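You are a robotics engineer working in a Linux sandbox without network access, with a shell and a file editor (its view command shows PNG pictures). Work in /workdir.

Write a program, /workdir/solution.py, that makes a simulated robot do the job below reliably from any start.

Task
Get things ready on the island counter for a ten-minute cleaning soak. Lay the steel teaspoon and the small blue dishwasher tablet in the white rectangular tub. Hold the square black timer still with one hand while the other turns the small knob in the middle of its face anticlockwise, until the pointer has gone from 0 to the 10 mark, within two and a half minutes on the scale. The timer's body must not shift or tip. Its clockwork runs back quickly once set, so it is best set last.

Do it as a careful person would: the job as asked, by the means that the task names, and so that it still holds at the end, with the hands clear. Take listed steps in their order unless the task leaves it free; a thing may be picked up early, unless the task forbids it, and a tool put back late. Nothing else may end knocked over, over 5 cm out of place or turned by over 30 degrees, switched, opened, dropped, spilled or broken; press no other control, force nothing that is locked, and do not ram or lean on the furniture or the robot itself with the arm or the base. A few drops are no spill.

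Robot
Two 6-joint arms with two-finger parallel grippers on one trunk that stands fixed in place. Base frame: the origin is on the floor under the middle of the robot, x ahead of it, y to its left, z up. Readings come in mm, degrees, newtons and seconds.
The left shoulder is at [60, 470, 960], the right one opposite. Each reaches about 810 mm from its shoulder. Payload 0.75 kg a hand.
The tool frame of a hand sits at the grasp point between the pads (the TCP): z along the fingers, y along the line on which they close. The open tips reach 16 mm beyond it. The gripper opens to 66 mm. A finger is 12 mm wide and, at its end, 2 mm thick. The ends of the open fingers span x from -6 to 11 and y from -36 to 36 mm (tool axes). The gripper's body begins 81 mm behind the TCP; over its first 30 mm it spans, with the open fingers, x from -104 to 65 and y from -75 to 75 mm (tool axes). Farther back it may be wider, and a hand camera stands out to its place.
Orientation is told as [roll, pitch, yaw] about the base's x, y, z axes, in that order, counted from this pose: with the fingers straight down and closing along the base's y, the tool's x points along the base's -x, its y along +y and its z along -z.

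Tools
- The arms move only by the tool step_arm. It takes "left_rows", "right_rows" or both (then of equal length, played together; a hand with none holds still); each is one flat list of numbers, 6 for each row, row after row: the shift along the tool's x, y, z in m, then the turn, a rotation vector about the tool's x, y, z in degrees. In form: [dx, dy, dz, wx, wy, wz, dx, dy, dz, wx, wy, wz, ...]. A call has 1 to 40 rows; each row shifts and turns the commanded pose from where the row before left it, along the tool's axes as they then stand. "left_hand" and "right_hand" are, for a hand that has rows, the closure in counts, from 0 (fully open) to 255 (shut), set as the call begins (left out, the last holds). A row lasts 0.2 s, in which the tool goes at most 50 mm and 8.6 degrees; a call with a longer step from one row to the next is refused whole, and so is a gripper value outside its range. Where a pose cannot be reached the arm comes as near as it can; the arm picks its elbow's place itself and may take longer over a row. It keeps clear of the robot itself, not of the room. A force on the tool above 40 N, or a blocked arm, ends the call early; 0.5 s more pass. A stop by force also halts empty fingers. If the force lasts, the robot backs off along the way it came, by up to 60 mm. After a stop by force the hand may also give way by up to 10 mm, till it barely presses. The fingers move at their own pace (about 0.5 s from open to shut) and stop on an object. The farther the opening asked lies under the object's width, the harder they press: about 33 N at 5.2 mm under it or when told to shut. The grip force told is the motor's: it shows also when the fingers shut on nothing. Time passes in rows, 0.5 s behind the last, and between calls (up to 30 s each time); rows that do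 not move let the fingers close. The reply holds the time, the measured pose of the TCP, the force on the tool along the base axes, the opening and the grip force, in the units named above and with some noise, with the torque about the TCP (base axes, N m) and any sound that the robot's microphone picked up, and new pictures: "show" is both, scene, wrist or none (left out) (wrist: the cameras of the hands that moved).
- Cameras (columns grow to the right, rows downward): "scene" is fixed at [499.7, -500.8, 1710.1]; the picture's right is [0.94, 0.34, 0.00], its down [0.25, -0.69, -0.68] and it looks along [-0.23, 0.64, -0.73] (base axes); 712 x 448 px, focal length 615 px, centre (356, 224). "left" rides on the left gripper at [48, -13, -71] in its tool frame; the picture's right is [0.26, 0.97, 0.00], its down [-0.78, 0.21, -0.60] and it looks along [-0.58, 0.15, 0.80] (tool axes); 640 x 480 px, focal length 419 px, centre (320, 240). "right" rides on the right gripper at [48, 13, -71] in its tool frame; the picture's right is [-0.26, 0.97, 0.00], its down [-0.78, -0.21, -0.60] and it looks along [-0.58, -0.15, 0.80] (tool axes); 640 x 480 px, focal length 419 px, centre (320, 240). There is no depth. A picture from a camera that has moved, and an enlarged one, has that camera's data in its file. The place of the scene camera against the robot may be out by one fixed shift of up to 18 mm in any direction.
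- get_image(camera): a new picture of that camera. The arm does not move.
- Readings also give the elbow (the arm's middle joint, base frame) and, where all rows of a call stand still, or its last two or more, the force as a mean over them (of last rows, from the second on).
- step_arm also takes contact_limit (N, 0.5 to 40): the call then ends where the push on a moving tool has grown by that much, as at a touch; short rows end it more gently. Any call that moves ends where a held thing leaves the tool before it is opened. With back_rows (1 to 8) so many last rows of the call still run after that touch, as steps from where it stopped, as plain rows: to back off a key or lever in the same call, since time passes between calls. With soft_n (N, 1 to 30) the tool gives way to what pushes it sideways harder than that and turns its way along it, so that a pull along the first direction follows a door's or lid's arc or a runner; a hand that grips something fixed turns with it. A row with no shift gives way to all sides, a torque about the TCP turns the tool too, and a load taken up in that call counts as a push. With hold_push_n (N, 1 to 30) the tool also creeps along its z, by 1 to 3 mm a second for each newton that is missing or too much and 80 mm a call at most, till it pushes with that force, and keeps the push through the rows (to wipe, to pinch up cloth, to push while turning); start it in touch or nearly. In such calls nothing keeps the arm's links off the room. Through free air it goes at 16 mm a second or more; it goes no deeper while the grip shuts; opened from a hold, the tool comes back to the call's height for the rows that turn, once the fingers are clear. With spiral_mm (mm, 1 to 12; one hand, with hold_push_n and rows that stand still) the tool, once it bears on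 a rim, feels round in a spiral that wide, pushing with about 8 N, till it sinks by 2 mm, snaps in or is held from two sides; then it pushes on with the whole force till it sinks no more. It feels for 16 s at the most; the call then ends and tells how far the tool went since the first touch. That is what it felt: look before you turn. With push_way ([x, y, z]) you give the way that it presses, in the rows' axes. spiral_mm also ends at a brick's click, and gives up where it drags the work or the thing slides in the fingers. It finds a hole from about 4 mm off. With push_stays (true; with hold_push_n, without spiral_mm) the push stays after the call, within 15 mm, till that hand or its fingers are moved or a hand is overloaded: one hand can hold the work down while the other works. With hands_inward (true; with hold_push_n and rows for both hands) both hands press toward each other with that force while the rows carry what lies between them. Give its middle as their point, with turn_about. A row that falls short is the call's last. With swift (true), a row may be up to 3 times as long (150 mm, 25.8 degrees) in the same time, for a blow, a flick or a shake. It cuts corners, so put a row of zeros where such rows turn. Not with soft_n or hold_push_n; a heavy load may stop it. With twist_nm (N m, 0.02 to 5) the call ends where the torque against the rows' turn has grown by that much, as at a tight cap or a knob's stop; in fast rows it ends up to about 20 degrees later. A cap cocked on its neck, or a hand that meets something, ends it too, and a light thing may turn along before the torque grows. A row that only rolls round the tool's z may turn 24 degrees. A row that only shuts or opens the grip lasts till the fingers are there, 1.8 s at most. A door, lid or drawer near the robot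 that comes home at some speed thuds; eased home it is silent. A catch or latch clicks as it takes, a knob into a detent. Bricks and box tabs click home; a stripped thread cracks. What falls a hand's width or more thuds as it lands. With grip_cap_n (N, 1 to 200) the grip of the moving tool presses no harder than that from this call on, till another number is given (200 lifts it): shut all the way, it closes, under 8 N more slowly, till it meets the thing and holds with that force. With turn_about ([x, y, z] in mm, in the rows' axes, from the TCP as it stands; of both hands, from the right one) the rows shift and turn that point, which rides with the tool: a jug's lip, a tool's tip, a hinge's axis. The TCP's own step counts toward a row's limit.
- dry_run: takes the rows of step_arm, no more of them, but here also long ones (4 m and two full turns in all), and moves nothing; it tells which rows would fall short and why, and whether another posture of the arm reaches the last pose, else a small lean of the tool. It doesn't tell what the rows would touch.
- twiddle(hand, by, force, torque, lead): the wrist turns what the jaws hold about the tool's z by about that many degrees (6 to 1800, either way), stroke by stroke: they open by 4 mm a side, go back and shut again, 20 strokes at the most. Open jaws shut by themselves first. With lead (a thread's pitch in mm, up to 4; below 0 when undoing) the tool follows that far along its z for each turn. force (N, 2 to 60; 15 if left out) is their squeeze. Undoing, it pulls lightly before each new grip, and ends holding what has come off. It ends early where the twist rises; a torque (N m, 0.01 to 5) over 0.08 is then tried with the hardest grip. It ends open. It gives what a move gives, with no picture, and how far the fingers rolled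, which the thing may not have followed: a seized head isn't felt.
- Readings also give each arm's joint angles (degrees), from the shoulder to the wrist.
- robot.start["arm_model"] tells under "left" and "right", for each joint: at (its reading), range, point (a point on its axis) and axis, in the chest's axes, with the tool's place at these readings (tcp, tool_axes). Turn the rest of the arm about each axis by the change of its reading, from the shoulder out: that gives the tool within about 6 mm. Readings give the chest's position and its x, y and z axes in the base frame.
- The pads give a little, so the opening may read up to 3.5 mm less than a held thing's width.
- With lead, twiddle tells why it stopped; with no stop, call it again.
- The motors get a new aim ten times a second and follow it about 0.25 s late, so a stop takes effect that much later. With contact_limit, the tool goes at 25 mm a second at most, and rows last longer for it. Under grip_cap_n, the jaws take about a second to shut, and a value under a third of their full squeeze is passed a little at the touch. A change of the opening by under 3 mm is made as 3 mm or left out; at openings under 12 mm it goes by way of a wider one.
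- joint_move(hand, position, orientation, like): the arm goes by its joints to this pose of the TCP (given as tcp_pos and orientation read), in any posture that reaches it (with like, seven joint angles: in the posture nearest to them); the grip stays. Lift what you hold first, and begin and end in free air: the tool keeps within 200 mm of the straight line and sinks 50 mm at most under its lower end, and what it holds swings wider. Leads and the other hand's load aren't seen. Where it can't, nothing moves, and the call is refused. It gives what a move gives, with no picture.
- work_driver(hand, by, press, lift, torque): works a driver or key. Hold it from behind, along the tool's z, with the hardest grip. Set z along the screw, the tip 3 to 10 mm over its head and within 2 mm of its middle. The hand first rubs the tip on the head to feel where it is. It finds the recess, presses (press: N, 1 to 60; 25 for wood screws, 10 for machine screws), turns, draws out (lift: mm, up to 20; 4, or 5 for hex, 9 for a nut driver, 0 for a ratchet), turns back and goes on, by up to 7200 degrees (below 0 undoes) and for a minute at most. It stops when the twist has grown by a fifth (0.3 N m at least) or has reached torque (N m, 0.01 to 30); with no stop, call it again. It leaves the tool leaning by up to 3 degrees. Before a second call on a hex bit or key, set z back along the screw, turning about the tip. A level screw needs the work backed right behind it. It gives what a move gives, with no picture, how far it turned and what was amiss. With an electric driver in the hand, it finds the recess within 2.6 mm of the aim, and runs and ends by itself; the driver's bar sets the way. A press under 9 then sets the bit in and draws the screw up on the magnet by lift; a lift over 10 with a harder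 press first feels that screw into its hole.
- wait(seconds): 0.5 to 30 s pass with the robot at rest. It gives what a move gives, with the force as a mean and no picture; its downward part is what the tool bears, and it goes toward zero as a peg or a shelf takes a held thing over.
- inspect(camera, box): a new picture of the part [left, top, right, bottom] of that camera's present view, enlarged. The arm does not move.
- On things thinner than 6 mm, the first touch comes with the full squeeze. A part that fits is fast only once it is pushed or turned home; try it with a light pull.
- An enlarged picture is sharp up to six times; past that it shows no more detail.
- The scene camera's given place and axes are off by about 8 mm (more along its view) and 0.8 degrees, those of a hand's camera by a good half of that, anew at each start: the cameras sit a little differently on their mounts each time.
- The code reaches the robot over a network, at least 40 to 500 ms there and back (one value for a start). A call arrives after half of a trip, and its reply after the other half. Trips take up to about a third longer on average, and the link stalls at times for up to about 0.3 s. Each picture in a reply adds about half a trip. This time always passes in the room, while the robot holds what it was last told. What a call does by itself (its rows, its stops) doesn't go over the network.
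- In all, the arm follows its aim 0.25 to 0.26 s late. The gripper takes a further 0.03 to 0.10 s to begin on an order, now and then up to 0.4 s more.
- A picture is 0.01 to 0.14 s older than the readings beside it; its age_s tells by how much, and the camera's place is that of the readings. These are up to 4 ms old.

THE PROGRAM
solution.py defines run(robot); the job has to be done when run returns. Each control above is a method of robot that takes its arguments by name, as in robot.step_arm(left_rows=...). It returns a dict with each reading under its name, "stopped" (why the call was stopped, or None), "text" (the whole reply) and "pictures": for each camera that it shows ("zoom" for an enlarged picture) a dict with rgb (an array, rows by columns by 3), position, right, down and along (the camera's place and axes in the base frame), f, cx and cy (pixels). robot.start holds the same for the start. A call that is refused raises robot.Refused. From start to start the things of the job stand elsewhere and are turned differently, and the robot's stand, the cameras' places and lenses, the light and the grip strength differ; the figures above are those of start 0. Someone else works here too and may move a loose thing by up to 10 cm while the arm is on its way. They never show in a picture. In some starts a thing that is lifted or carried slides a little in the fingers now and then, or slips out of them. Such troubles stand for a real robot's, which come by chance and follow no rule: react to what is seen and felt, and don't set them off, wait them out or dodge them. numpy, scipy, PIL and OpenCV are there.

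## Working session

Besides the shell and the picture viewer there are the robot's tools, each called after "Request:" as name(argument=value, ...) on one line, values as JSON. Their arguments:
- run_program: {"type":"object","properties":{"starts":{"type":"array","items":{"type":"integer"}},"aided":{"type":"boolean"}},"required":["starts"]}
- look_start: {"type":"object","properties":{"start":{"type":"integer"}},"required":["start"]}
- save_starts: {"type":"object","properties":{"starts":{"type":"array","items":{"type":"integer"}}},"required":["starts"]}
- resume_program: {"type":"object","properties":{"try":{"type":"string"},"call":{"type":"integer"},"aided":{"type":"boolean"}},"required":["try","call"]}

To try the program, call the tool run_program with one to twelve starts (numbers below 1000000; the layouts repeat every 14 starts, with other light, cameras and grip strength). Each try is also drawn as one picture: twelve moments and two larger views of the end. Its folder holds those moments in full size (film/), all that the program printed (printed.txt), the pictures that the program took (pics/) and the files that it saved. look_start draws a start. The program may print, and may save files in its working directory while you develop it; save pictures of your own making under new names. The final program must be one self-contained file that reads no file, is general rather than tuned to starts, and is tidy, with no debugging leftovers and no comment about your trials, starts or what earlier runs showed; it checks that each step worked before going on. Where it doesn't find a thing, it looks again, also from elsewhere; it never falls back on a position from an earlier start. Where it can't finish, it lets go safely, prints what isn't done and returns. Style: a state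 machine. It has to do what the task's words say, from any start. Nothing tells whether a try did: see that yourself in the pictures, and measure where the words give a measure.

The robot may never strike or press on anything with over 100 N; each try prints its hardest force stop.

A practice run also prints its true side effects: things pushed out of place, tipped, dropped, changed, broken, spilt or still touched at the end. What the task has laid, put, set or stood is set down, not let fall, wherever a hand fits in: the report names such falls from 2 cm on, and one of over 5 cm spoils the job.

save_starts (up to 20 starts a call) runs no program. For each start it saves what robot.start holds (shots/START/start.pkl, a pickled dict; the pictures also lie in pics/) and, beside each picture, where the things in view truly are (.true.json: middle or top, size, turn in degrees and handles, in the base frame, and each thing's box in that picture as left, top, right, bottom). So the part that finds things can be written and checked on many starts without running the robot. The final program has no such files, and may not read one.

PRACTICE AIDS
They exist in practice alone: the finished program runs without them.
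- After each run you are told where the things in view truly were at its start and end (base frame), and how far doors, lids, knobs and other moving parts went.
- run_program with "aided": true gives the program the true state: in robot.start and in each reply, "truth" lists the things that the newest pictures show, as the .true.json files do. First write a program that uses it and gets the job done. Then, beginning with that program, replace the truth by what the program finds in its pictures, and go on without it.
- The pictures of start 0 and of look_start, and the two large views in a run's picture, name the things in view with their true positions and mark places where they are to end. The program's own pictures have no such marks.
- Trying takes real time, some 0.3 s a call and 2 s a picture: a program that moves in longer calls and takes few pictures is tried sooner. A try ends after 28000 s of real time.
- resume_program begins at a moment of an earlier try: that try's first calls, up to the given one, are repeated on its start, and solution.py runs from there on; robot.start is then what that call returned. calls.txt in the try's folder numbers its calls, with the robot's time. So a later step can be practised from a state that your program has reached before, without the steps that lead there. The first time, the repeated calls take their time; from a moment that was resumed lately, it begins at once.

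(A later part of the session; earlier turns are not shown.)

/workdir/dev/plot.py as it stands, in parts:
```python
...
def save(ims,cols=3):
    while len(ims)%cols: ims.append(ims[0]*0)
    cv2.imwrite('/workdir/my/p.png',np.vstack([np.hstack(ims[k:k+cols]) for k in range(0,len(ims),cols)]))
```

Request:
run_program(starts=[99,100,101,102,103,104,105,106,107], aided=false)

```text
start 99: the program ran to its end; ended at 314 s after 100 calls; force stops 0; side effects: none; picture: runs/027_start99/film.png
truly, at the start (base frame, mm): teaspoon middle [380.0, 30.0, 955.0], turned 0.0 degrees; white spoon tub top [666.0, 64.0, 954.0], turned 94.0 degrees; dishwasher tablet middle [431.0, 110.0, 958.0], turned -5.0 degrees; visual timer middle [410.0, -105.0, 1048.0], turned 126.0 degrees; timer dial middle [446.0, -79.0, 1048.0], turned to 0.0 degrees (shut 0.0, open 330.0); spoon tub middle [666.0, 64.0, 984.0], turned 94.0 degrees
truly, at the end (base frame, mm): teaspoon middle [652.0, 67.0, 960.0], turned -79.0 degrees; white spoon tub top [661.0, 66.0, 954.0], turned 93.0 degrees; dishwasher tablet middle [689.0, 77.0, 962.0], turned 4.0 degrees; visual timer middle [411.0, -105.0, 1048.0], turned 126.0 degrees; timer dial middle [447.0, -80.0, 1048.0], turned to 58.2 degrees (shut 0.0, open 330.0); spoon tub middle [661.0, 66.0, 984.0], turned 93.0 degrees; island baking cupboard top drawer middle [660.0, 93.0, 811.0], slid to 0.0 (shut 0.0, open 225.0)
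truly, parts that move: timer dial turns from 0 (shut) to 330 (open) degrees: 0 at the start, 0 to 69.5 on the way, 58.2 at the end; island baking cupboard top drawer slides from 0 (shut) to 225 (open) mm: 0 at the start, 0 to 0 on the way, 0 at the end
The spoon and the tablet are in the tub, and the timer is set.

start 100: the program ran to its end; ended at 199 s after 67 calls; force stops 0; side effects: none; picture: runs/027_start100/film.png
truly, at the start (base frame, mm): teaspoon middle [410.0, 192.0, 956.0], turned -93.0 degrees; white spoon tub top [609.0, 200.0, 954.0], turned 98.0 degrees; dishwasher tablet middle [369.0, 71.0, 958.0], turned 2.0 degrees; visual timer middle [510.0, 3.0, 1048.0], turned -5.0 degrees; timer dial middle [506.0, -41.0, 1048.0], turned to 0.0 degrees (shut 0.0, open 330.0); spoon tub middle [609.0, 200.0, 984.0], turned 98.0 degrees
truly, at the end (base frame, mm): teaspoon middle [620.0, 194.0, 960.0], turned -67.0 degrees; white spoon tub top [609.0, 200.0, 954.0], turned 98.0 degrees; dishwasher tablet middle [584.0, 166.0, 962.0], turned -17.0 degrees; visual timer middle [510.0, 3.0, 1048.0], turned -5.0 degrees; timer dial middle [507.0, -41.0, 1048.0], turned to 59.0 degrees (shut 0.0, open 330.0); spoon tub middle [609.0, 200.0, 984.0], turned 98.0 degrees
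truly, parts that move: timer dial turns from 0 (shut) to 330 (open) degrees: 0 at the start, 0 to 68.6 on the way, 59 at the end
The spoon and the tablet are in the tub, and the timer is set.

start 101: the program ran to its end; ended at 283 s after 89 calls; force stops 0; side effects: none; picture: runs/027_start101/film.png
truly, at the start (base frame, mm): teaspoon middle [384.0, 56.0, 956.0], turned 18.0 degrees; white spoon tub top [632.0, 17.0, 954.0], turned -1.0 degrees; dishwasher tablet middle [415.0, -105.0, 958.0], turned -92.0 degrees; visual timer middle [506.0, -160.0, 1048.0], turned -92.0 degrees; timer dial middle [462.0, -159.0, 1048.0], turned to 0.0 degrees (shut 0.0, open 330.0); spoon tub middle [632.0, 17.0, 984.0], turned -1.0 degrees
truly, at the end (base frame, mm): teaspoon middle [625.0, 23.0, 960.0], turned -9.0 degrees; white spoon tub top [629.0, 18.0, 954.0], turned -3.0 degrees; dishwasher tablet middle [599.0, -11.0, 962.0], turned -19.0 degrees; visual timer middle [505.0, -161.0, 1048.0], turned -91.0 degrees; timer dial middle [460.0, -160.0, 1048.0], turned to 57.8 degrees (shut 0.0, open 330.0); spoon tub middle [629.0, 18.0, 984.0], turned -3.0 degrees; muffin cup middle [460.0, 54.0, 801.0], turned -180.0 degrees; muffin cup middle [560.0, 53.0, 801.0], turned -180.0 degrees; island baking cupboard top drawer middle [660.0, 43.0, 811.0], slid to 0.0 (shut 0.0, open 225.0); muffin cup middle [659.0, 53.0, 801.0], turned -180.0 degrees; muffin cup middle [759.0, 55.0, 801.0], turned -180.0 degrees; muffin cup middle [862.0, 52.0, 801.0], turned -180.0 degrees
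truly, parts that move: timer dial turns from 0 (shut) to 330 (open) degrees: 0 at the start, 0 to 68.8 on the way, 57.8 at the end; island baking cupboard top drawer slides from 0 (shut) to 225 (open) mm: 0 at the start, 0 to 0 on the way, 0 at the end
The spoon and the tablet are in the tub, and the timer is set.

start 102: the program ran to its end; ended at 240 s after 72 calls; force stops 0; side effects: none; picture: runs/027_start102/film.png
truly, at the start (base frame, mm): teaspoon middle [380.0, 180.0, 955.0], turned 0.0 degrees; white spoon tub top [658.0, 195.0, 954.0], turned 163.0 degrees; dishwasher tablet middle [396.0, 237.0, 958.0], turned -3.0 degrees; visual timer middle [403.0, 36.0, 1048.0], turned 47.0 degrees; timer dial middle [435.0, 5.0, 1048.0], turned to 0.0 degrees (shut 0.0, open 330.0); spoon tub middle [658.0, 195.0, 984.0], turned 163.0 degrees
truly, at the end (base frame, mm): teaspoon middle [658.0, 210.0, 960.0], turned 2.0 degrees; white spoon tub top [658.0, 195.0, 954.0], turned 163.0 degrees; dishwasher tablet middle [673.0, 164.0, 962.0], turned -61.0 degrees; visual timer middle [403.0, 35.0, 1048.0], turned 47.0 degrees; timer dial middle [435.0, 5.0, 1048.0], turned to 57.3 degrees (shut 0.0, open 330.0); spoon tub middle [658.0, 195.0, 984.0], turned 163.0 degrees
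truly, parts that move: timer dial turns from 0 (shut) to 330 (open) degrees: 0 at the start, 0 to 68.6 on the way, 57.3 at the end
The spoon and the tablet are in the tub, and the timer is set.

start 103: the program ran to its end; ended at 448 s after 126 calls; force stops 3, the hardest at 40 N; side effects: none; picture: runs/027_start103/film.png
truly, at the start (base frame, mm): teaspoon middle [472.0, 29.0, 956.0], turned 42.0 degrees; white spoon tub top [721.0, 171.0, 954.0], turned -105.0 degrees; dishwasher tablet middle [513.0, -61.0, 958.0], turned -179.0 degrees; visual timer middle [581.0, -20.0, 1048.0], turned -90.0 degrees; timer dial middle [537.0, -20.0, 1048.0], turned to 0.0 degrees (shut 0.0, open 330.0)
truly, at the end (base frame, mm): teaspoon middle [723.0, 177.0, 960.0], turned 79.0 degrees; white spoon tub top [709.0, 176.0, 954.0], turned -99.0 degrees; dishwasher tablet middle [690.0, 179.0, 962.0], turned -102.0 degrees; visual timer middle [580.0, -22.0, 1048.0], turned -91.0 degrees; timer dial middle [536.0, -21.0, 1048.0], turned to 57.6 degrees (shut 0.0, open 330.0); spoon tub middle [709.0, 176.0, 984.0], turned -99.0 degrees
truly, parts that move: timer dial turns from 0 (shut) to 330 (open) degrees: 0 at the start, 0 to 68.2 on the way, 57.6 at the end; island baking cupboard top drawer slides from 0 (shut) to 225 (open) mm: 0 at the start, 0 to 0 on the way, 0 at the end
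The spoon and the tablet are in the tub, and the timer is set.

start 104: the program ran to its end; ended at 409 s after 108 calls; force stops 0; side effects: none; picture: runs/027_start104/film.png
truly, at the start (base frame, mm): teaspoon middle [383.0, -53.0, 956.0], turned -30.0 degrees; white spoon tub top [595.0, 45.0, 954.0], turned -90.0 degrees; dishwasher tablet middle [356.0, -186.0, 958.0], turned -45.0 degrees; visual timer middle [579.0, -151.0, 1048.0], turned 176.0 degrees; timer dial middle [582.0, -107.0, 1048.0], turned to 0.0 degrees (shut 0.0, open 330.0); spoon tub middle [595.0, 45.0, 984.0], turned -90.0 degrees
truly, at the end (base frame, mm): teaspoon middle [631.0, 87.0, 960.0], turned -43.0 degrees; white spoon tub top [624.0, 75.0, 954.0], turned -70.0 degrees; dishwasher tablet middle [618.0, 23.0, 962.0], turned 27.0 degrees; visual timer middle [578.0, -150.0, 1048.0], turned 176.0 degrees; timer dial middle [580.0, -106.0, 1048.0], turned to 57.8 degrees (shut 0.0, open 330.0); spoon tub middle [624.0, 75.0, 984.0], turned -70.0 degrees; muffin cup middle [560.0, 53.0, 801.0], turned -180.0 degrees; island baking cupboard top drawer middle [660.0, 43.0, 811.0], slid to 0.0 (shut 0.0, open 225.0); muffin cup middle [659.0, 53.0, 801.0], turned -180.0 degrees; muffin cup middle [460.0, 54.0, 801.0], turned -180.0 degrees; muffin cup middle [759.0, 55.0, 801.0], turned -180.0 degrees; muffin cup middle [862.0, 52.0, 801.0], turned -180.0 degrees
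truly, parts that move: timer dial turns from 0 (shut) to 330 (open) degrees: 0 at the start, 0 to 68.5 on the way, 57.8 at the end; island baking cupboard top drawer slides from 0 (shut) to 225 (open) mm: 0 at the start, 0 to 0 on the way, 0 at the end
The spoon and the tablet are in the tub, and the timer is set.

start 105: the program ran to its end; ended at 234 s after 70 calls; force stops 0; side effects: none; picture: runs/027_start105/film.png
truly, at the start (base frame, mm): teaspoon middle [382.0, -83.0, 955.0], turned -2.0 degrees; dishwasher tablet middle [379.0, -22.0, 958.0], turned -151.0 degrees; visual timer middle [494.0, -211.0, 1048.0], turned -130.0 degrees; timer dial middle [461.0, -182.0, 1048.0], turned to 0.0 degrees (shut 0.0, open 330.0); spoon tub middle [514.0, 46.0, 984.0], turned -5.0 degrees
truly, at the end (base frame, mm): dishwasher tablet middle [527.0, 17.0, 962.0], turned -147.0 degrees; visual timer middle [494.0, -211.0, 1048.0], turned -130.0 degrees; timer dial middle [460.0, -182.0, 1048.0], turned to 56.3 degrees (shut 0.0, open 330.0); spoon tub middle [514.0, 46.0, 984.0], turned -5.0 degrees; muffin cup middle [460.0, 4.0, 801.0], turned -180.0 degrees; muffin cup middle [560.0, 3.0, 801.0], turned -180.0 degrees; island baking cupboard top drawer middle [660.0, -7.0, 811.0], slid to 0.0 (shut 0.0, open 225.0); muffin cup middle [659.0, 3.0, 801.0], turned -180.0 degrees
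truly, parts that move: timer dial turns from 0 (shut) to 330 (open) degrees: 0 at the start, 0 to 68.2 on the way, 56.3 at the end; island baking cupboard top drawer slides from 0 (shut) to 225 (open) mm: 0 at the start, 0 to 0 on the way, 0 at the end
The spoon and the tablet are in the tub, and the timer is set.

start 106: the program ran to its end; ended at 275 s after 87 calls; force stops 0; side effects: none; picture: runs/027_start106/film.png
truly, at the start (base frame, mm): teaspoon middle [376.0, 9.0, 956.0], turned -57.0 degrees; white spoon tub top [663.0, 137.0, 954.0], turned 8.0 degrees; dishwasher tablet middle [372.0, 138.0, 958.0], turned 31.0 degrees; visual timer middle [535.0, -103.0, 1048.0], turned 2.0 degrees; timer dial middle [536.0, -147.0, 1048.0], turned to 0.0 degrees (shut 0.0, open 330.0)
truly, at the end (base frame, mm): teaspoon middle [653.0, 125.0, 960.0], turned 1.0 degrees; white spoon tub top [661.0, 132.0, 954.0], turned 6.0 degrees; dishwasher tablet middle [653.0, 160.0, 962.0], turned 9.0 degrees; visual timer middle [536.0, -103.0, 1048.0], turned 2.0 degrees; timer dial middle [537.0, -147.0, 1048.0], turned to 59.0 degrees (shut 0.0, open 330.0); spoon tub middle [661.0, 132.0, 984.0], turned 6.0 degrees
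truly, parts that move: timer dial turns from 0 (shut) to 330 (open) degrees: 0 at the start, 0 to 68.5 on the way, 59 at the end; island baking cupboard top drawer slides from 0 (shut) to 225 (open) mm: 0 at the start, 0 to 0 on the way, 0 at the end
The spoon and the tablet are in the tub, and the timer is set.

start 107: the program ran to its end; ended at 243 s after 72 calls; force stops 0; side effects: none; picture: runs/027_start107/film.png
truly, at the start (base frame, mm): teaspoon middle [470.0, 162.0, 956.0], turned -79.0 degrees; white spoon tub top [636.0, 287.0, 954.0], turned -81.0 degrees; dishwasher tablet middle [493.0, 19.0, 958.0], turned -161.0 degrees; visual timer middle [622.0, 21.0, 1048.0], turned -53.0 degrees; timer dial middle [586.0, -5.0, 1048.0], turned to 0.0 degrees (shut 0.0, open 330.0); spoon tub middle [636.0, 287.0, 984.0], turned -81.0 degrees
truly, at the end (base frame, mm): teaspoon middle [644.0, 283.0, 960.0], turned -70.0 degrees; white spoon tub top [637.0, 287.0, 954.0], turned -81.0 degrees; dishwasher tablet middle [662.0, 341.0, 962.0], turned 171.0 degrees; visual timer middle [622.0, 22.0, 1048.0], turned -53.0 degrees; timer dial middle [587.0, -4.0, 1048.0], turned to 58.2 degrees (shut 0.0, open 330.0); spoon tub middle [637.0, 287.0, 984.0], turned -81.0 degrees
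truly, parts that move: timer dial turns from 0 (shut) to 330 (open) degrees: 0 at the start, 0 to 68.9 on the way, 58.2 at the end; island baking cupboard top drawer slides from 0 (shut) to 225 (open) mm: 0 at the start, 0 to 0 on the way, 0 at the end
The spoon and the tablet are in the tub, and the timer is set.
```

Request:
run_program(starts=[108,109,110,111,112,115,117,118,123,132], aided=false)

```text
start 108: the program ran to its end; ended at 288 s after 91 calls; force stops 0; side effects: none; picture: runs/028_start108/film.png
truly, at the start (base frame, mm): teaspoon middle [316.0, 84.0, 956.0], turned 113.0 degrees; white spoon tub top [602.0, 73.0, 954.0], turned -156.0 degrees; dishwasher tablet middle [333.0, -176.0, 958.0], turned -151.0 degrees; visual timer middle [547.0, -136.0, 1048.0], turned -139.0 degrees; timer dial middle [518.0, -103.0, 1048.0], turned to 0.0 degrees (shut 0.0, open 330.0); spoon tub middle [602.0, 73.0, 984.0], turned -156.0 degrees
truly, at the end (base frame, mm): teaspoon middle [595.0, 50.0, 960.0], turned -169.0 degrees; white spoon tub top [602.0, 73.0, 954.0], turned -156.0 degrees; dishwasher tablet middle [592.0, 90.0, 962.0], turned -137.0 degrees; visual timer middle [547.0, -137.0, 1048.0], turned -138.0 degrees; timer dial middle [518.0, -104.0, 1048.0], turned to 59.0 degrees (shut 0.0, open 330.0); spoon tub middle [602.0, 73.0, 984.0], turned -156.0 degrees; island baking cupboard top drawer middle [610.0, 43.0, 811.0], slid to 0.0 (shut 0.0, open 225.0)
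truly, parts that move: timer dial turns from 0 (shut) to 330 (open) degrees: 0 at the start, 0 to 68.6 on the way, 59 at the end; island baking cupboard top drawer slides from 0 (shut) to 225 (open) mm: 0 at the start, 0 to 0 on the way, 0 at the end
The spoon and the tablet are in the tub, and the timer is set.

start 109: the program ran to its end; ended at 217 s after 75 calls; force stops 0; side effects: none; picture: runs/028_start109/film.png
truly, at the start (base frame, mm): teaspoon middle [492.0, 294.0, 956.0], turned -27.0 degrees; white spoon tub top [686.0, 257.0, 954.0], turned -173.0 degrees; dishwasher tablet middle [542.0, 181.0, 958.0], turned -128.0 degrees; visual timer middle [472.0, 69.0, 1048.0], turned -7.0 degrees; timer dial middle [467.0, 25.0, 1048.0], turned to 0.0 degrees (shut 0.0, open 330.0); spoon tub middle [686.0, 257.0, 984.0], turned -173.0 degrees
truly, at the end (base frame, mm): teaspoon middle [676.0, 259.0, 960.0], turned 1.0 degrees; white spoon tub top [686.0, 257.0, 954.0], turned -173.0 degrees; dishwasher tablet middle [644.0, 222.0, 962.0], turned -94.0 degrees; visual timer middle [472.0, 69.0, 1048.0], turned -6.0 degrees; timer dial middle [468.0, 25.0, 1048.0], turned to 59.2 degrees (shut 0.0, open 330.0); spoon tub middle [686.0, 257.0, 984.0], turned -173.0 degrees
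truly, parts that move: timer dial turns from 0 (shut) to 330 (open) degrees: 0 at the start, 0 to 68.4 on the way, 59.2 at the end
The spoon and the tablet are in the tub, and the timer is set.

start 110: the program ran to its end; ended at 193 s after 68 calls; force stops 0; side effects: none; picture: runs/028_start110/film.png
truly, at the start (base frame, mm): teaspoon middle [420.0, 78.0, 956.0], turned 56.0 degrees; white spoon tub top [599.0, 145.0, 954.0], turned 172.0 degrees; dishwasher tablet middle [416.0, -78.0, 958.0], turned -29.0 degrees; visual timer middle [600.0, -92.0, 1048.0], turned -37.0 degrees; timer dial middle [573.0, -128.0, 1048.0], turned to 0.0 degrees (shut 0.0, open 330.0); spoon tub middle [599.0, 145.0, 984.0], turned 172.0 degrees
truly, at the end (base frame, mm): teaspoon middle [590.0, 158.0, 960.0], turned 11.0 degrees; white spoon tub top [599.0, 145.0, 954.0], turned 172.0 degrees; dishwasher tablet middle [615.0, 117.0, 962.0], turned -36.0 degrees; visual timer middle [600.0, -91.0, 1048.0], turned -37.0 degrees; timer dial middle [573.0, -127.0, 1048.0], turned to 59.4 degrees (shut 0.0, open 330.0); spoon tub middle [599.0, 145.0, 984.0], turned 172.0 degrees
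truly, parts that move: timer dial turns from 0 (shut) to 330 (open) degrees: 0 at the start, 0 to 69 on the way, 59.4 at the end
The spoon and the tablet are in the tub, and the timer is set.

start 111: the program ran to its end; ended at 245 s after 81 calls; force stops 0; side effects: none; picture: runs/028_start111/film.png
truly, at the start (base frame, mm): teaspoon middle [331.0, -88.0, 955.0], turned 5.0 degrees; white spoon tub top [560.0, 115.0, 954.0], turned -106.0 degrees; dishwasher tablet middle [431.0, 38.0, 958.0], turned 21.0 degrees; visual timer middle [499.0, -86.0, 1048.0], turned -151.0 degrees; timer dial middle [478.0, -47.0, 1048.0], turned to 0.0 degrees (shut 0.0, open 330.0); spoon tub middle [560.0, 115.0, 984.0], turned -106.0 degrees; muffin cup middle [410.0, 104.0, 801.0], turned -180.0 degrees; muffin cup middle [510.0, 103.0, 801.0], turned -180.0 degrees
truly, at the end (base frame, mm): teaspoon middle [572.0, 123.0, 960.0], turned -82.0 degrees; white spoon tub top [560.0, 115.0, 954.0], turned -106.0 degrees; dishwasher tablet middle [523.0, 66.0, 962.0], turned -40.0 degrees; visual timer middle [499.0, -86.0, 1048.0], turned -151.0 degrees; timer dial middle [478.0, -47.0, 1048.0], turned to 58.4 degrees (shut 0.0, open 330.0); spoon tub middle [560.0, 115.0, 984.0], turned -106.0 degrees; muffin cup middle [510.0, 103.0, 801.0], turned -180.0 degrees; muffin cup middle [410.0, 104.0, 801.0], turned -180.0 degrees; island baking cupboard top drawer middle [610.0, 93.0, 811.0], slid to 0.0 (shut 0.0, open 225.0); muffin cup middle [609.0, 103.0, 801.0], turned -180.0 degrees; muffin cup middle [709.0, 105.0, 801.0], turned -180.0 degrees
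truly, parts that move: timer dial turns from 0 (shut) to 330 (open) degrees: 0 at the start, 0 to 67.7 on the way, 58.4 at the end; island baking cupboard top drawer slides from 0 (shut) to 225 (open) mm: 0 at the start, 0 to 0 on the way, 0 at the end
The spoon and the tablet are in the tub, and the timer is set.

start 112: the program ran to its end; ended at 204 s after 69 calls; force stops 0; side effects: none; picture: runs/028_start112/film.png
truly, at the start (base frame, mm): teaspoon middle [331.0, 124.0, 956.0], turned 27.0 degrees; white spoon tub top [490.0, 120.0, 954.0], turned 0.0 degrees; dishwasher tablet middle [343.0, 34.0, 958.0], turned -3.0 degrees; visual timer middle [465.0, -91.0, 1048.0], turned -87.0 degrees; timer dial middle [421.0, -94.0, 1048.0], turned to 0.0 degrees (shut 0.0, open 330.0); spoon tub middle [490.0, 120.0, 984.0], turned 0.0 degrees
truly, at the end (base frame, mm): visual timer middle [465.0, -91.0, 1048.0], turned -86.0 degrees; timer dial middle [421.0, -94.0, 1048.0], turned to 57.5 degrees (shut 0.0, open 330.0); spoon tub middle [490.0, 120.0, 984.0], turned 0.0 degrees
truly, parts that move: timer dial turns from 0 (shut) to 330 (open) degrees: 0 at the start, 0 to 67.8 on the way, 57.5 at the end
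The spoon and the tablet are in the tub, and the timer is set.

start 115: the program ran to its end; ended at 306 s after 94 calls; force stops 0; side effects: none; picture: runs/028_start115/film.png
truly, at the start (base frame, mm): teaspoon middle [384.0, 56.0, 956.0], turned 18.0 degrees; white spoon tub top [632.0, 17.0, 954.0], turned -1.0 degrees; dishwasher tablet middle [415.0, -105.0, 958.0], turned -92.0 degrees; visual timer middle [506.0, -160.0, 1048.0], turned -92.0 degrees; timer dial middle [462.0, -159.0, 1048.0], turned to 0.0 degrees (shut 0.0, open 330.0); spoon tub middle [632.0, 17.0, 984.0], turned -1.0 degrees
truly, at the end (base frame, mm): teaspoon middle [634.0, 24.0, 960.0], turned -10.0 degrees; visual timer middle [505.0, -160.0, 1048.0], turned -91.0 degrees; timer dial middle [461.0, -159.0, 1048.0], turned to 59.4 degrees (shut 0.0, open 330.0); spoon tub middle [632.0, 16.0, 984.0], turned -2.0 degrees; island baking cupboard top drawer middle [660.0, 43.0, 811.0], slid to 0.0 (shut 0.0, open 225.0)
truly, parts that move: timer dial turns from 0 (shut) to 330 (open) degrees: 0 at the start, 0 to 68.6 on the way, 59.4 at the end; island baking cupboard top drawer slides from 0 (shut) to 225 (open) mm: 0 at the start, 0 to 0 on the way, 0 at the end
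The spoon and the tablet are in the tub, and the timer is set.

start 117: the program ran to its end; ended at 409 s after 125 calls; force stops 1, the hardest at 40 N; side effects: none; picture: runs/028_start117/film.png
truly, at the start (base frame, mm): teaspoon middle [472.0, 29.0, 956.0], turned 42.0 degrees; white spoon tub top [721.0, 171.0, 954.0], turned -105.0 degrees; dishwasher tablet middle [513.0, -61.0, 958.0], turned -179.0 degrees; visual timer middle [581.0, -20.0, 1048.0], turned -90.0 degrees; timer dial middle [537.0, -20.0, 1048.0], turned to 0.0 degrees (shut 0.0, open 330.0)
truly, at the end (base frame, mm): teaspoon middle [733.0, 173.0, 960.0], turned 79.0 degrees; white spoon tub top [711.0, 173.0, 954.0], turned -100.0 degrees; dishwasher tablet middle [707.0, 175.0, 962.0], turned -108.0 degrees; visual timer middle [581.0, -21.0, 1048.0], turned -90.0 degrees; timer dial middle [536.0, -21.0, 1048.0], turned to 58.9 degrees (shut 0.0, open 330.0); spoon tub middle [711.0, 173.0, 984.0], turned -100.0 degrees; island baking cupboard top drawer middle [760.0, 143.0, 811.0], slid to 0.0 (shut 0.0, open 225.0)
truly, parts that move: timer dial turns from 0 (shut) to 330 (open) degrees: 0 at the start, 0 to 68.1 on the way, 58.9 at the end; island baking cupboard top drawer slides from 0 (shut) to 225 (open) mm: 0 at the start, 0 to 0 on the way, 0 at the end
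The spoon and the tablet are in the tub, and the timer is set.

start 118: the program ran to its end; ended at 376 s after 104 calls; force stops 0; side effects: none; picture: runs/028_start118/film.png
truly, at the start (base frame, mm): teaspoon middle [383.0, -53.0, 956.0], turned -30.0 degrees; white spoon tub top [595.0, 45.0, 954.0], turned -90.0 degrees; dishwasher tablet middle [356.0, -186.0, 958.0], turned -45.0 degrees; visual timer middle [579.0, -151.0, 1048.0], turned 176.0 degrees; timer dial middle [582.0, -107.0, 1048.0], turned to 0.0 degrees (shut 0.0, open 330.0); spoon tub middle [595.0, 45.0, 984.0], turned -90.0 degrees
truly, at the end (base frame, mm): teaspoon middle [628.0, 83.0, 960.0], turned -48.0 degrees; white spoon tub top [623.0, 71.0, 954.0], turned -70.0 degrees; dishwasher tablet middle [626.0, 7.0, 962.0], turned 23.0 degrees; visual timer middle [577.0, -148.0, 1048.0], turned 177.0 degrees; timer dial middle [580.0, -104.0, 1048.0], turned to 55.3 degrees (shut 0.0, open 330.0); spoon tub middle [623.0, 71.0, 984.0], turned -70.0 degrees; muffin cup middle [560.0, 53.0, 801.0], turned -180.0 degrees; island baking cupboard top drawer middle [660.0, 43.0, 811.0], slid to 0.0 (shut 0.0, open 225.0); muffin cup middle [460.0, 54.0, 801.0], turned -180.0 degrees; muffin cup middle [759.0, 55.0, 801.0], turned -180.0 degrees; muffin cup middle [862.0, 52.0, 801.0], turned -180.0 degrees
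truly, parts that move: timer dial turns from 0 (shut) to 330 (open) degrees: 0 at the start, 0 to 66 on the way, 55.3 at the end; island baking cupboard top drawer slides from 0 (shut) to 225 (open) mm: 0 at the start, 0 to 0 on the way, 0 at the end
The spoon and the tablet are in the tub, and the timer is set.

start 123: the program ran to its end; ended at 216 s after 67 calls; force stops 0; side effects: none; picture: runs/028_start123/film.png
truly, at the start (base frame, mm): teaspoon middle [492.0, 294.0, 956.0], turned -27.0 degrees; dishwasher tablet middle [542.0, 181.0, 958.0], turned -128.0 degrees; visual timer middle [472.0, 69.0, 1048.0], turned -7.0 degrees; timer dial middle [467.0, 25.0, 1048.0], turned to 0.0 degrees (shut 0.0, open 330.0); spoon tub middle [686.0, 257.0, 984.0], turned -173.0 degrees
truly, at the end (base frame, mm): teaspoon middle [679.0, 269.0, 960.0], turned -164.0 degrees; dishwasher tablet middle [726.0, 238.0, 962.0], turned -125.0 degrees; visual timer middle [473.0, 70.0, 1048.0], turned -7.0 degrees; timer dial middle [467.0, 25.0, 1048.0], turned to 58.7 degrees (shut 0.0, open 330.0); spoon tub middle [686.0, 257.0, 984.0], turned -173.0 degrees
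truly, parts that move: timer dial turns from 0 (shut) to 330 (open) degrees: 0 at the start, 0 to 68.5 on the way, 58.7 at the end
The spoon and the tablet are in the tub, and the timer is set.

start 132: the program ran to its end; ended at 392 s after 110 calls; force stops 0; side effects: none; picture: runs/028_start132/film.png
truly, at the start (base frame, mm): teaspoon middle [383.0, -53.0, 956.0], turned -30.0 degrees; white spoon tub top [595.0, 45.0, 954.0], turned -90.0 degrees; dishwasher tablet middle [356.0, -186.0, 958.0], turned -45.0 degrees; visual timer middle [579.0, -151.0, 1048.0], turned 176.0 degrees; timer dial middle [582.0, -107.0, 1048.0], turned to 0.0 degrees (shut 0.0, open 330.0); spoon tub middle [595.0, 45.0, 984.0], turned -90.0 degrees
truly, at the end (base frame, mm): teaspoon middle [623.0, 82.0, 960.0], turned -46.0 degrees; white spoon tub top [619.0, 70.0, 954.0], turned -71.0 degrees; dishwasher tablet middle [607.0, 11.0, 962.0], turned 2.0 degrees; visual timer middle [578.0, -150.0, 1048.0], turned 176.0 degrees; timer dial middle [581.0, -106.0, 1048.0], turned to 59.8 degrees (shut 0.0, open 330.0); spoon tub middle [619.0, 70.0, 984.0], turned -71.0 degrees; island baking cupboard top drawer middle [660.0, 43.0, 811.0], slid to 0.0 (shut 0.0, open 225.0)
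truly, parts that move: timer dial turns from 0 (shut) to 330 (open) degrees: 0 at the start, 0 to 70.8 on the way, 59.8 at the end; island baking cupboard top drawer slides from 0 (shut) to 225 (open) mm: 0 at the start, 0 to 0 on the way, 0 at the end
The spoon and the tablet are in the tub, and the timer is set.
```

```bash
cd /workdir && python - <<'E'
import glob
from PIL import Image, ImageDraw
s=Image.new('RGB',(1680,945))
for r,n in enumerate(('027_start105','028_start112','028_start115')):
    fs=sorted(glob.glob(f'runs/{n}/pics/*.png'))
    fs=fs[-8:-5]+[sorted(glob.glob(f'runs/{n}/film/*.png'))[-1]]
    for k,f in enumerate(fs):
        i=Image.open(f).convert('RGB').resize((420,315)); ImageDraw.Draw(i).text((4,4),f'{n[9:]} '+f.split('/')[-1],fill=(255,0,0)); s.paste(i,(420*k,315*r))
s.save('/tmp/v.png')
import numpy as np
T={99:(1,0,-5,2,58.2),100:(0,0,0,0,59),101:(-1,-1,-3,1,57.8),102:(0,-1,0,0,57.3),103:(-1,-2,-12,5,57.6),104:(-1,1,29,30,57.8),105:(0,0,0,0,56.3),106:(1,0,-2,-5,59),107:(0,1,1,0,58.2),
108:(0,-1,0,0,59),109:(0,0,0,0,59.2),110:(0,1,0,0,59.4),111:(0,0,0,0,58.4),112:(0,0,0,0,57.5),115:(-1,0,0,-1,59.4),117:(0,-1,-10,2,58.9),118:(-2,3,28,26,55.3),123:(1,1,0,0,58.7),132:(-1,1,24,25,59.8)}
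a=np.array(list(T.values())); print(len(a),'timer shift',np.sort(np.hypot(a[:,0],a[:,1])).round(1)[-4:],'tub max',np.hypot(a[:,2],a[:,3]).max(),'minutes',a[:,4].min()/6,a[:,4].max()/6)
E
md5sum solution.py runs/027_start99/solution.py runs/028_start132/solution.py; cat runs/02[78]_*/printed.txt | sort | uniq -c; grep -n -i "open(\|pickle\|truth\|debug\|todo" solution.py; (cd dev && python unused.py)
```

```text
19 timer shift [1.4 1.4 2.2 3.6] tub max 41.72529209005013 minutes 9.216666666666667 9.966666666666667
bfc6c05f1f171857bc592d392e2e099b  solution.py
bfc6c05f1f171857bc592d392e2e099b  runs/027_start99/solution.py
bfc6c05f1f171857bc592d392e2e099b  runs/028_start132/solution.py
     19 The spoon and the tablet are in the tub, and the timer is set.
unused local in_tub name
undefined set()
```

View /tmp/v.png

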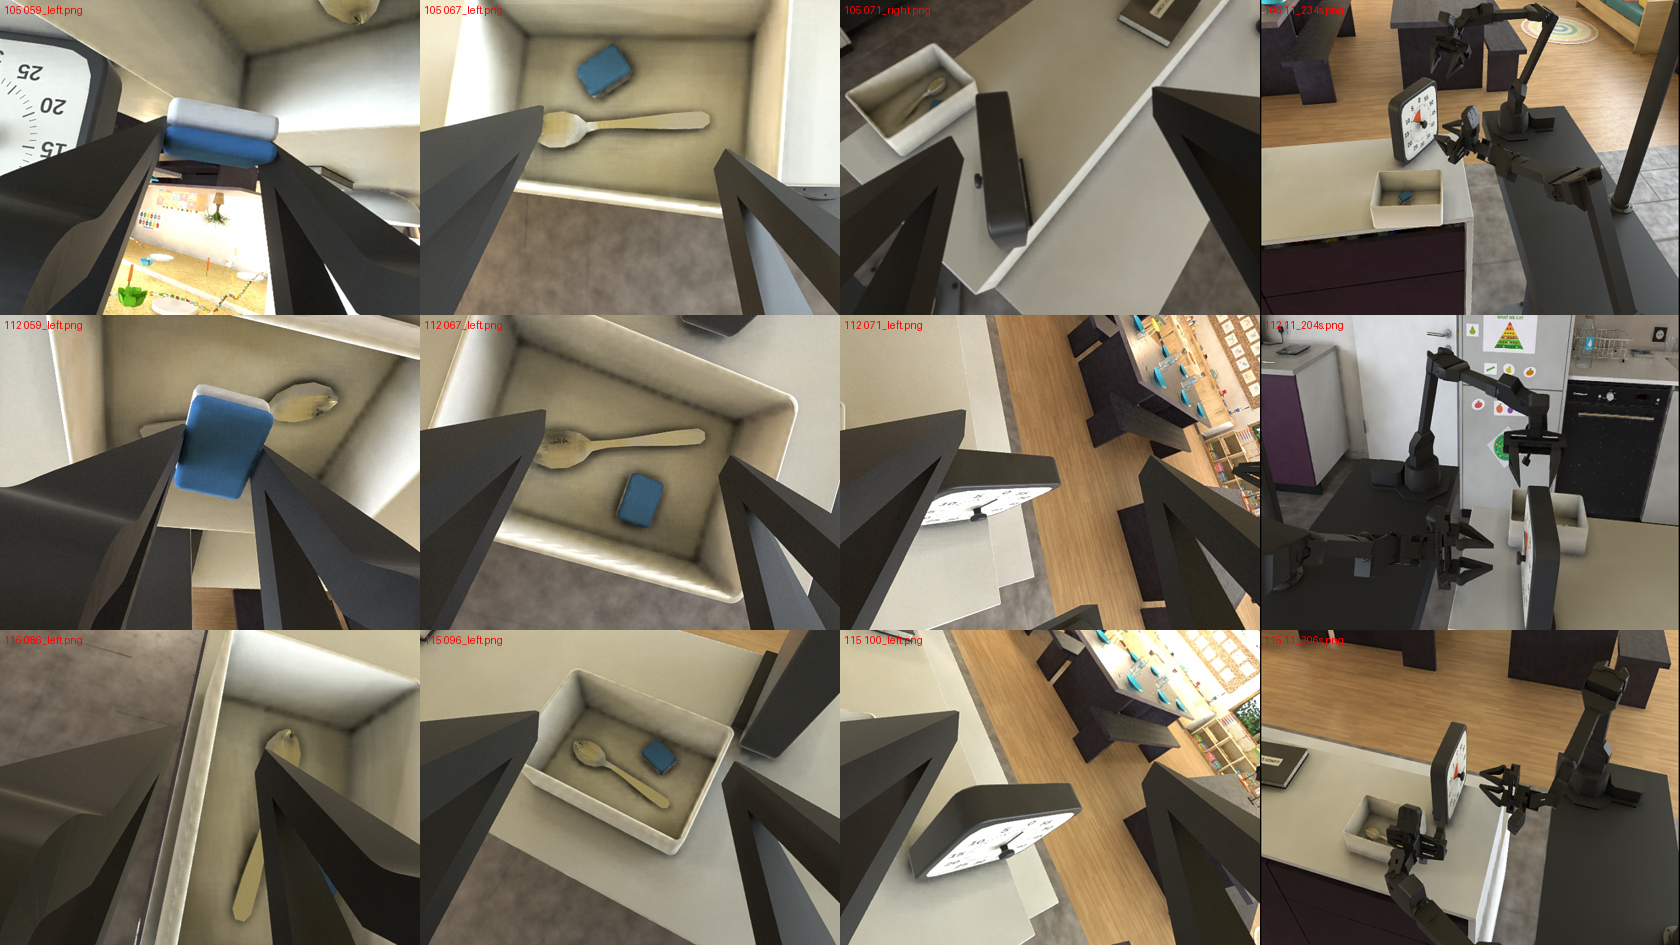

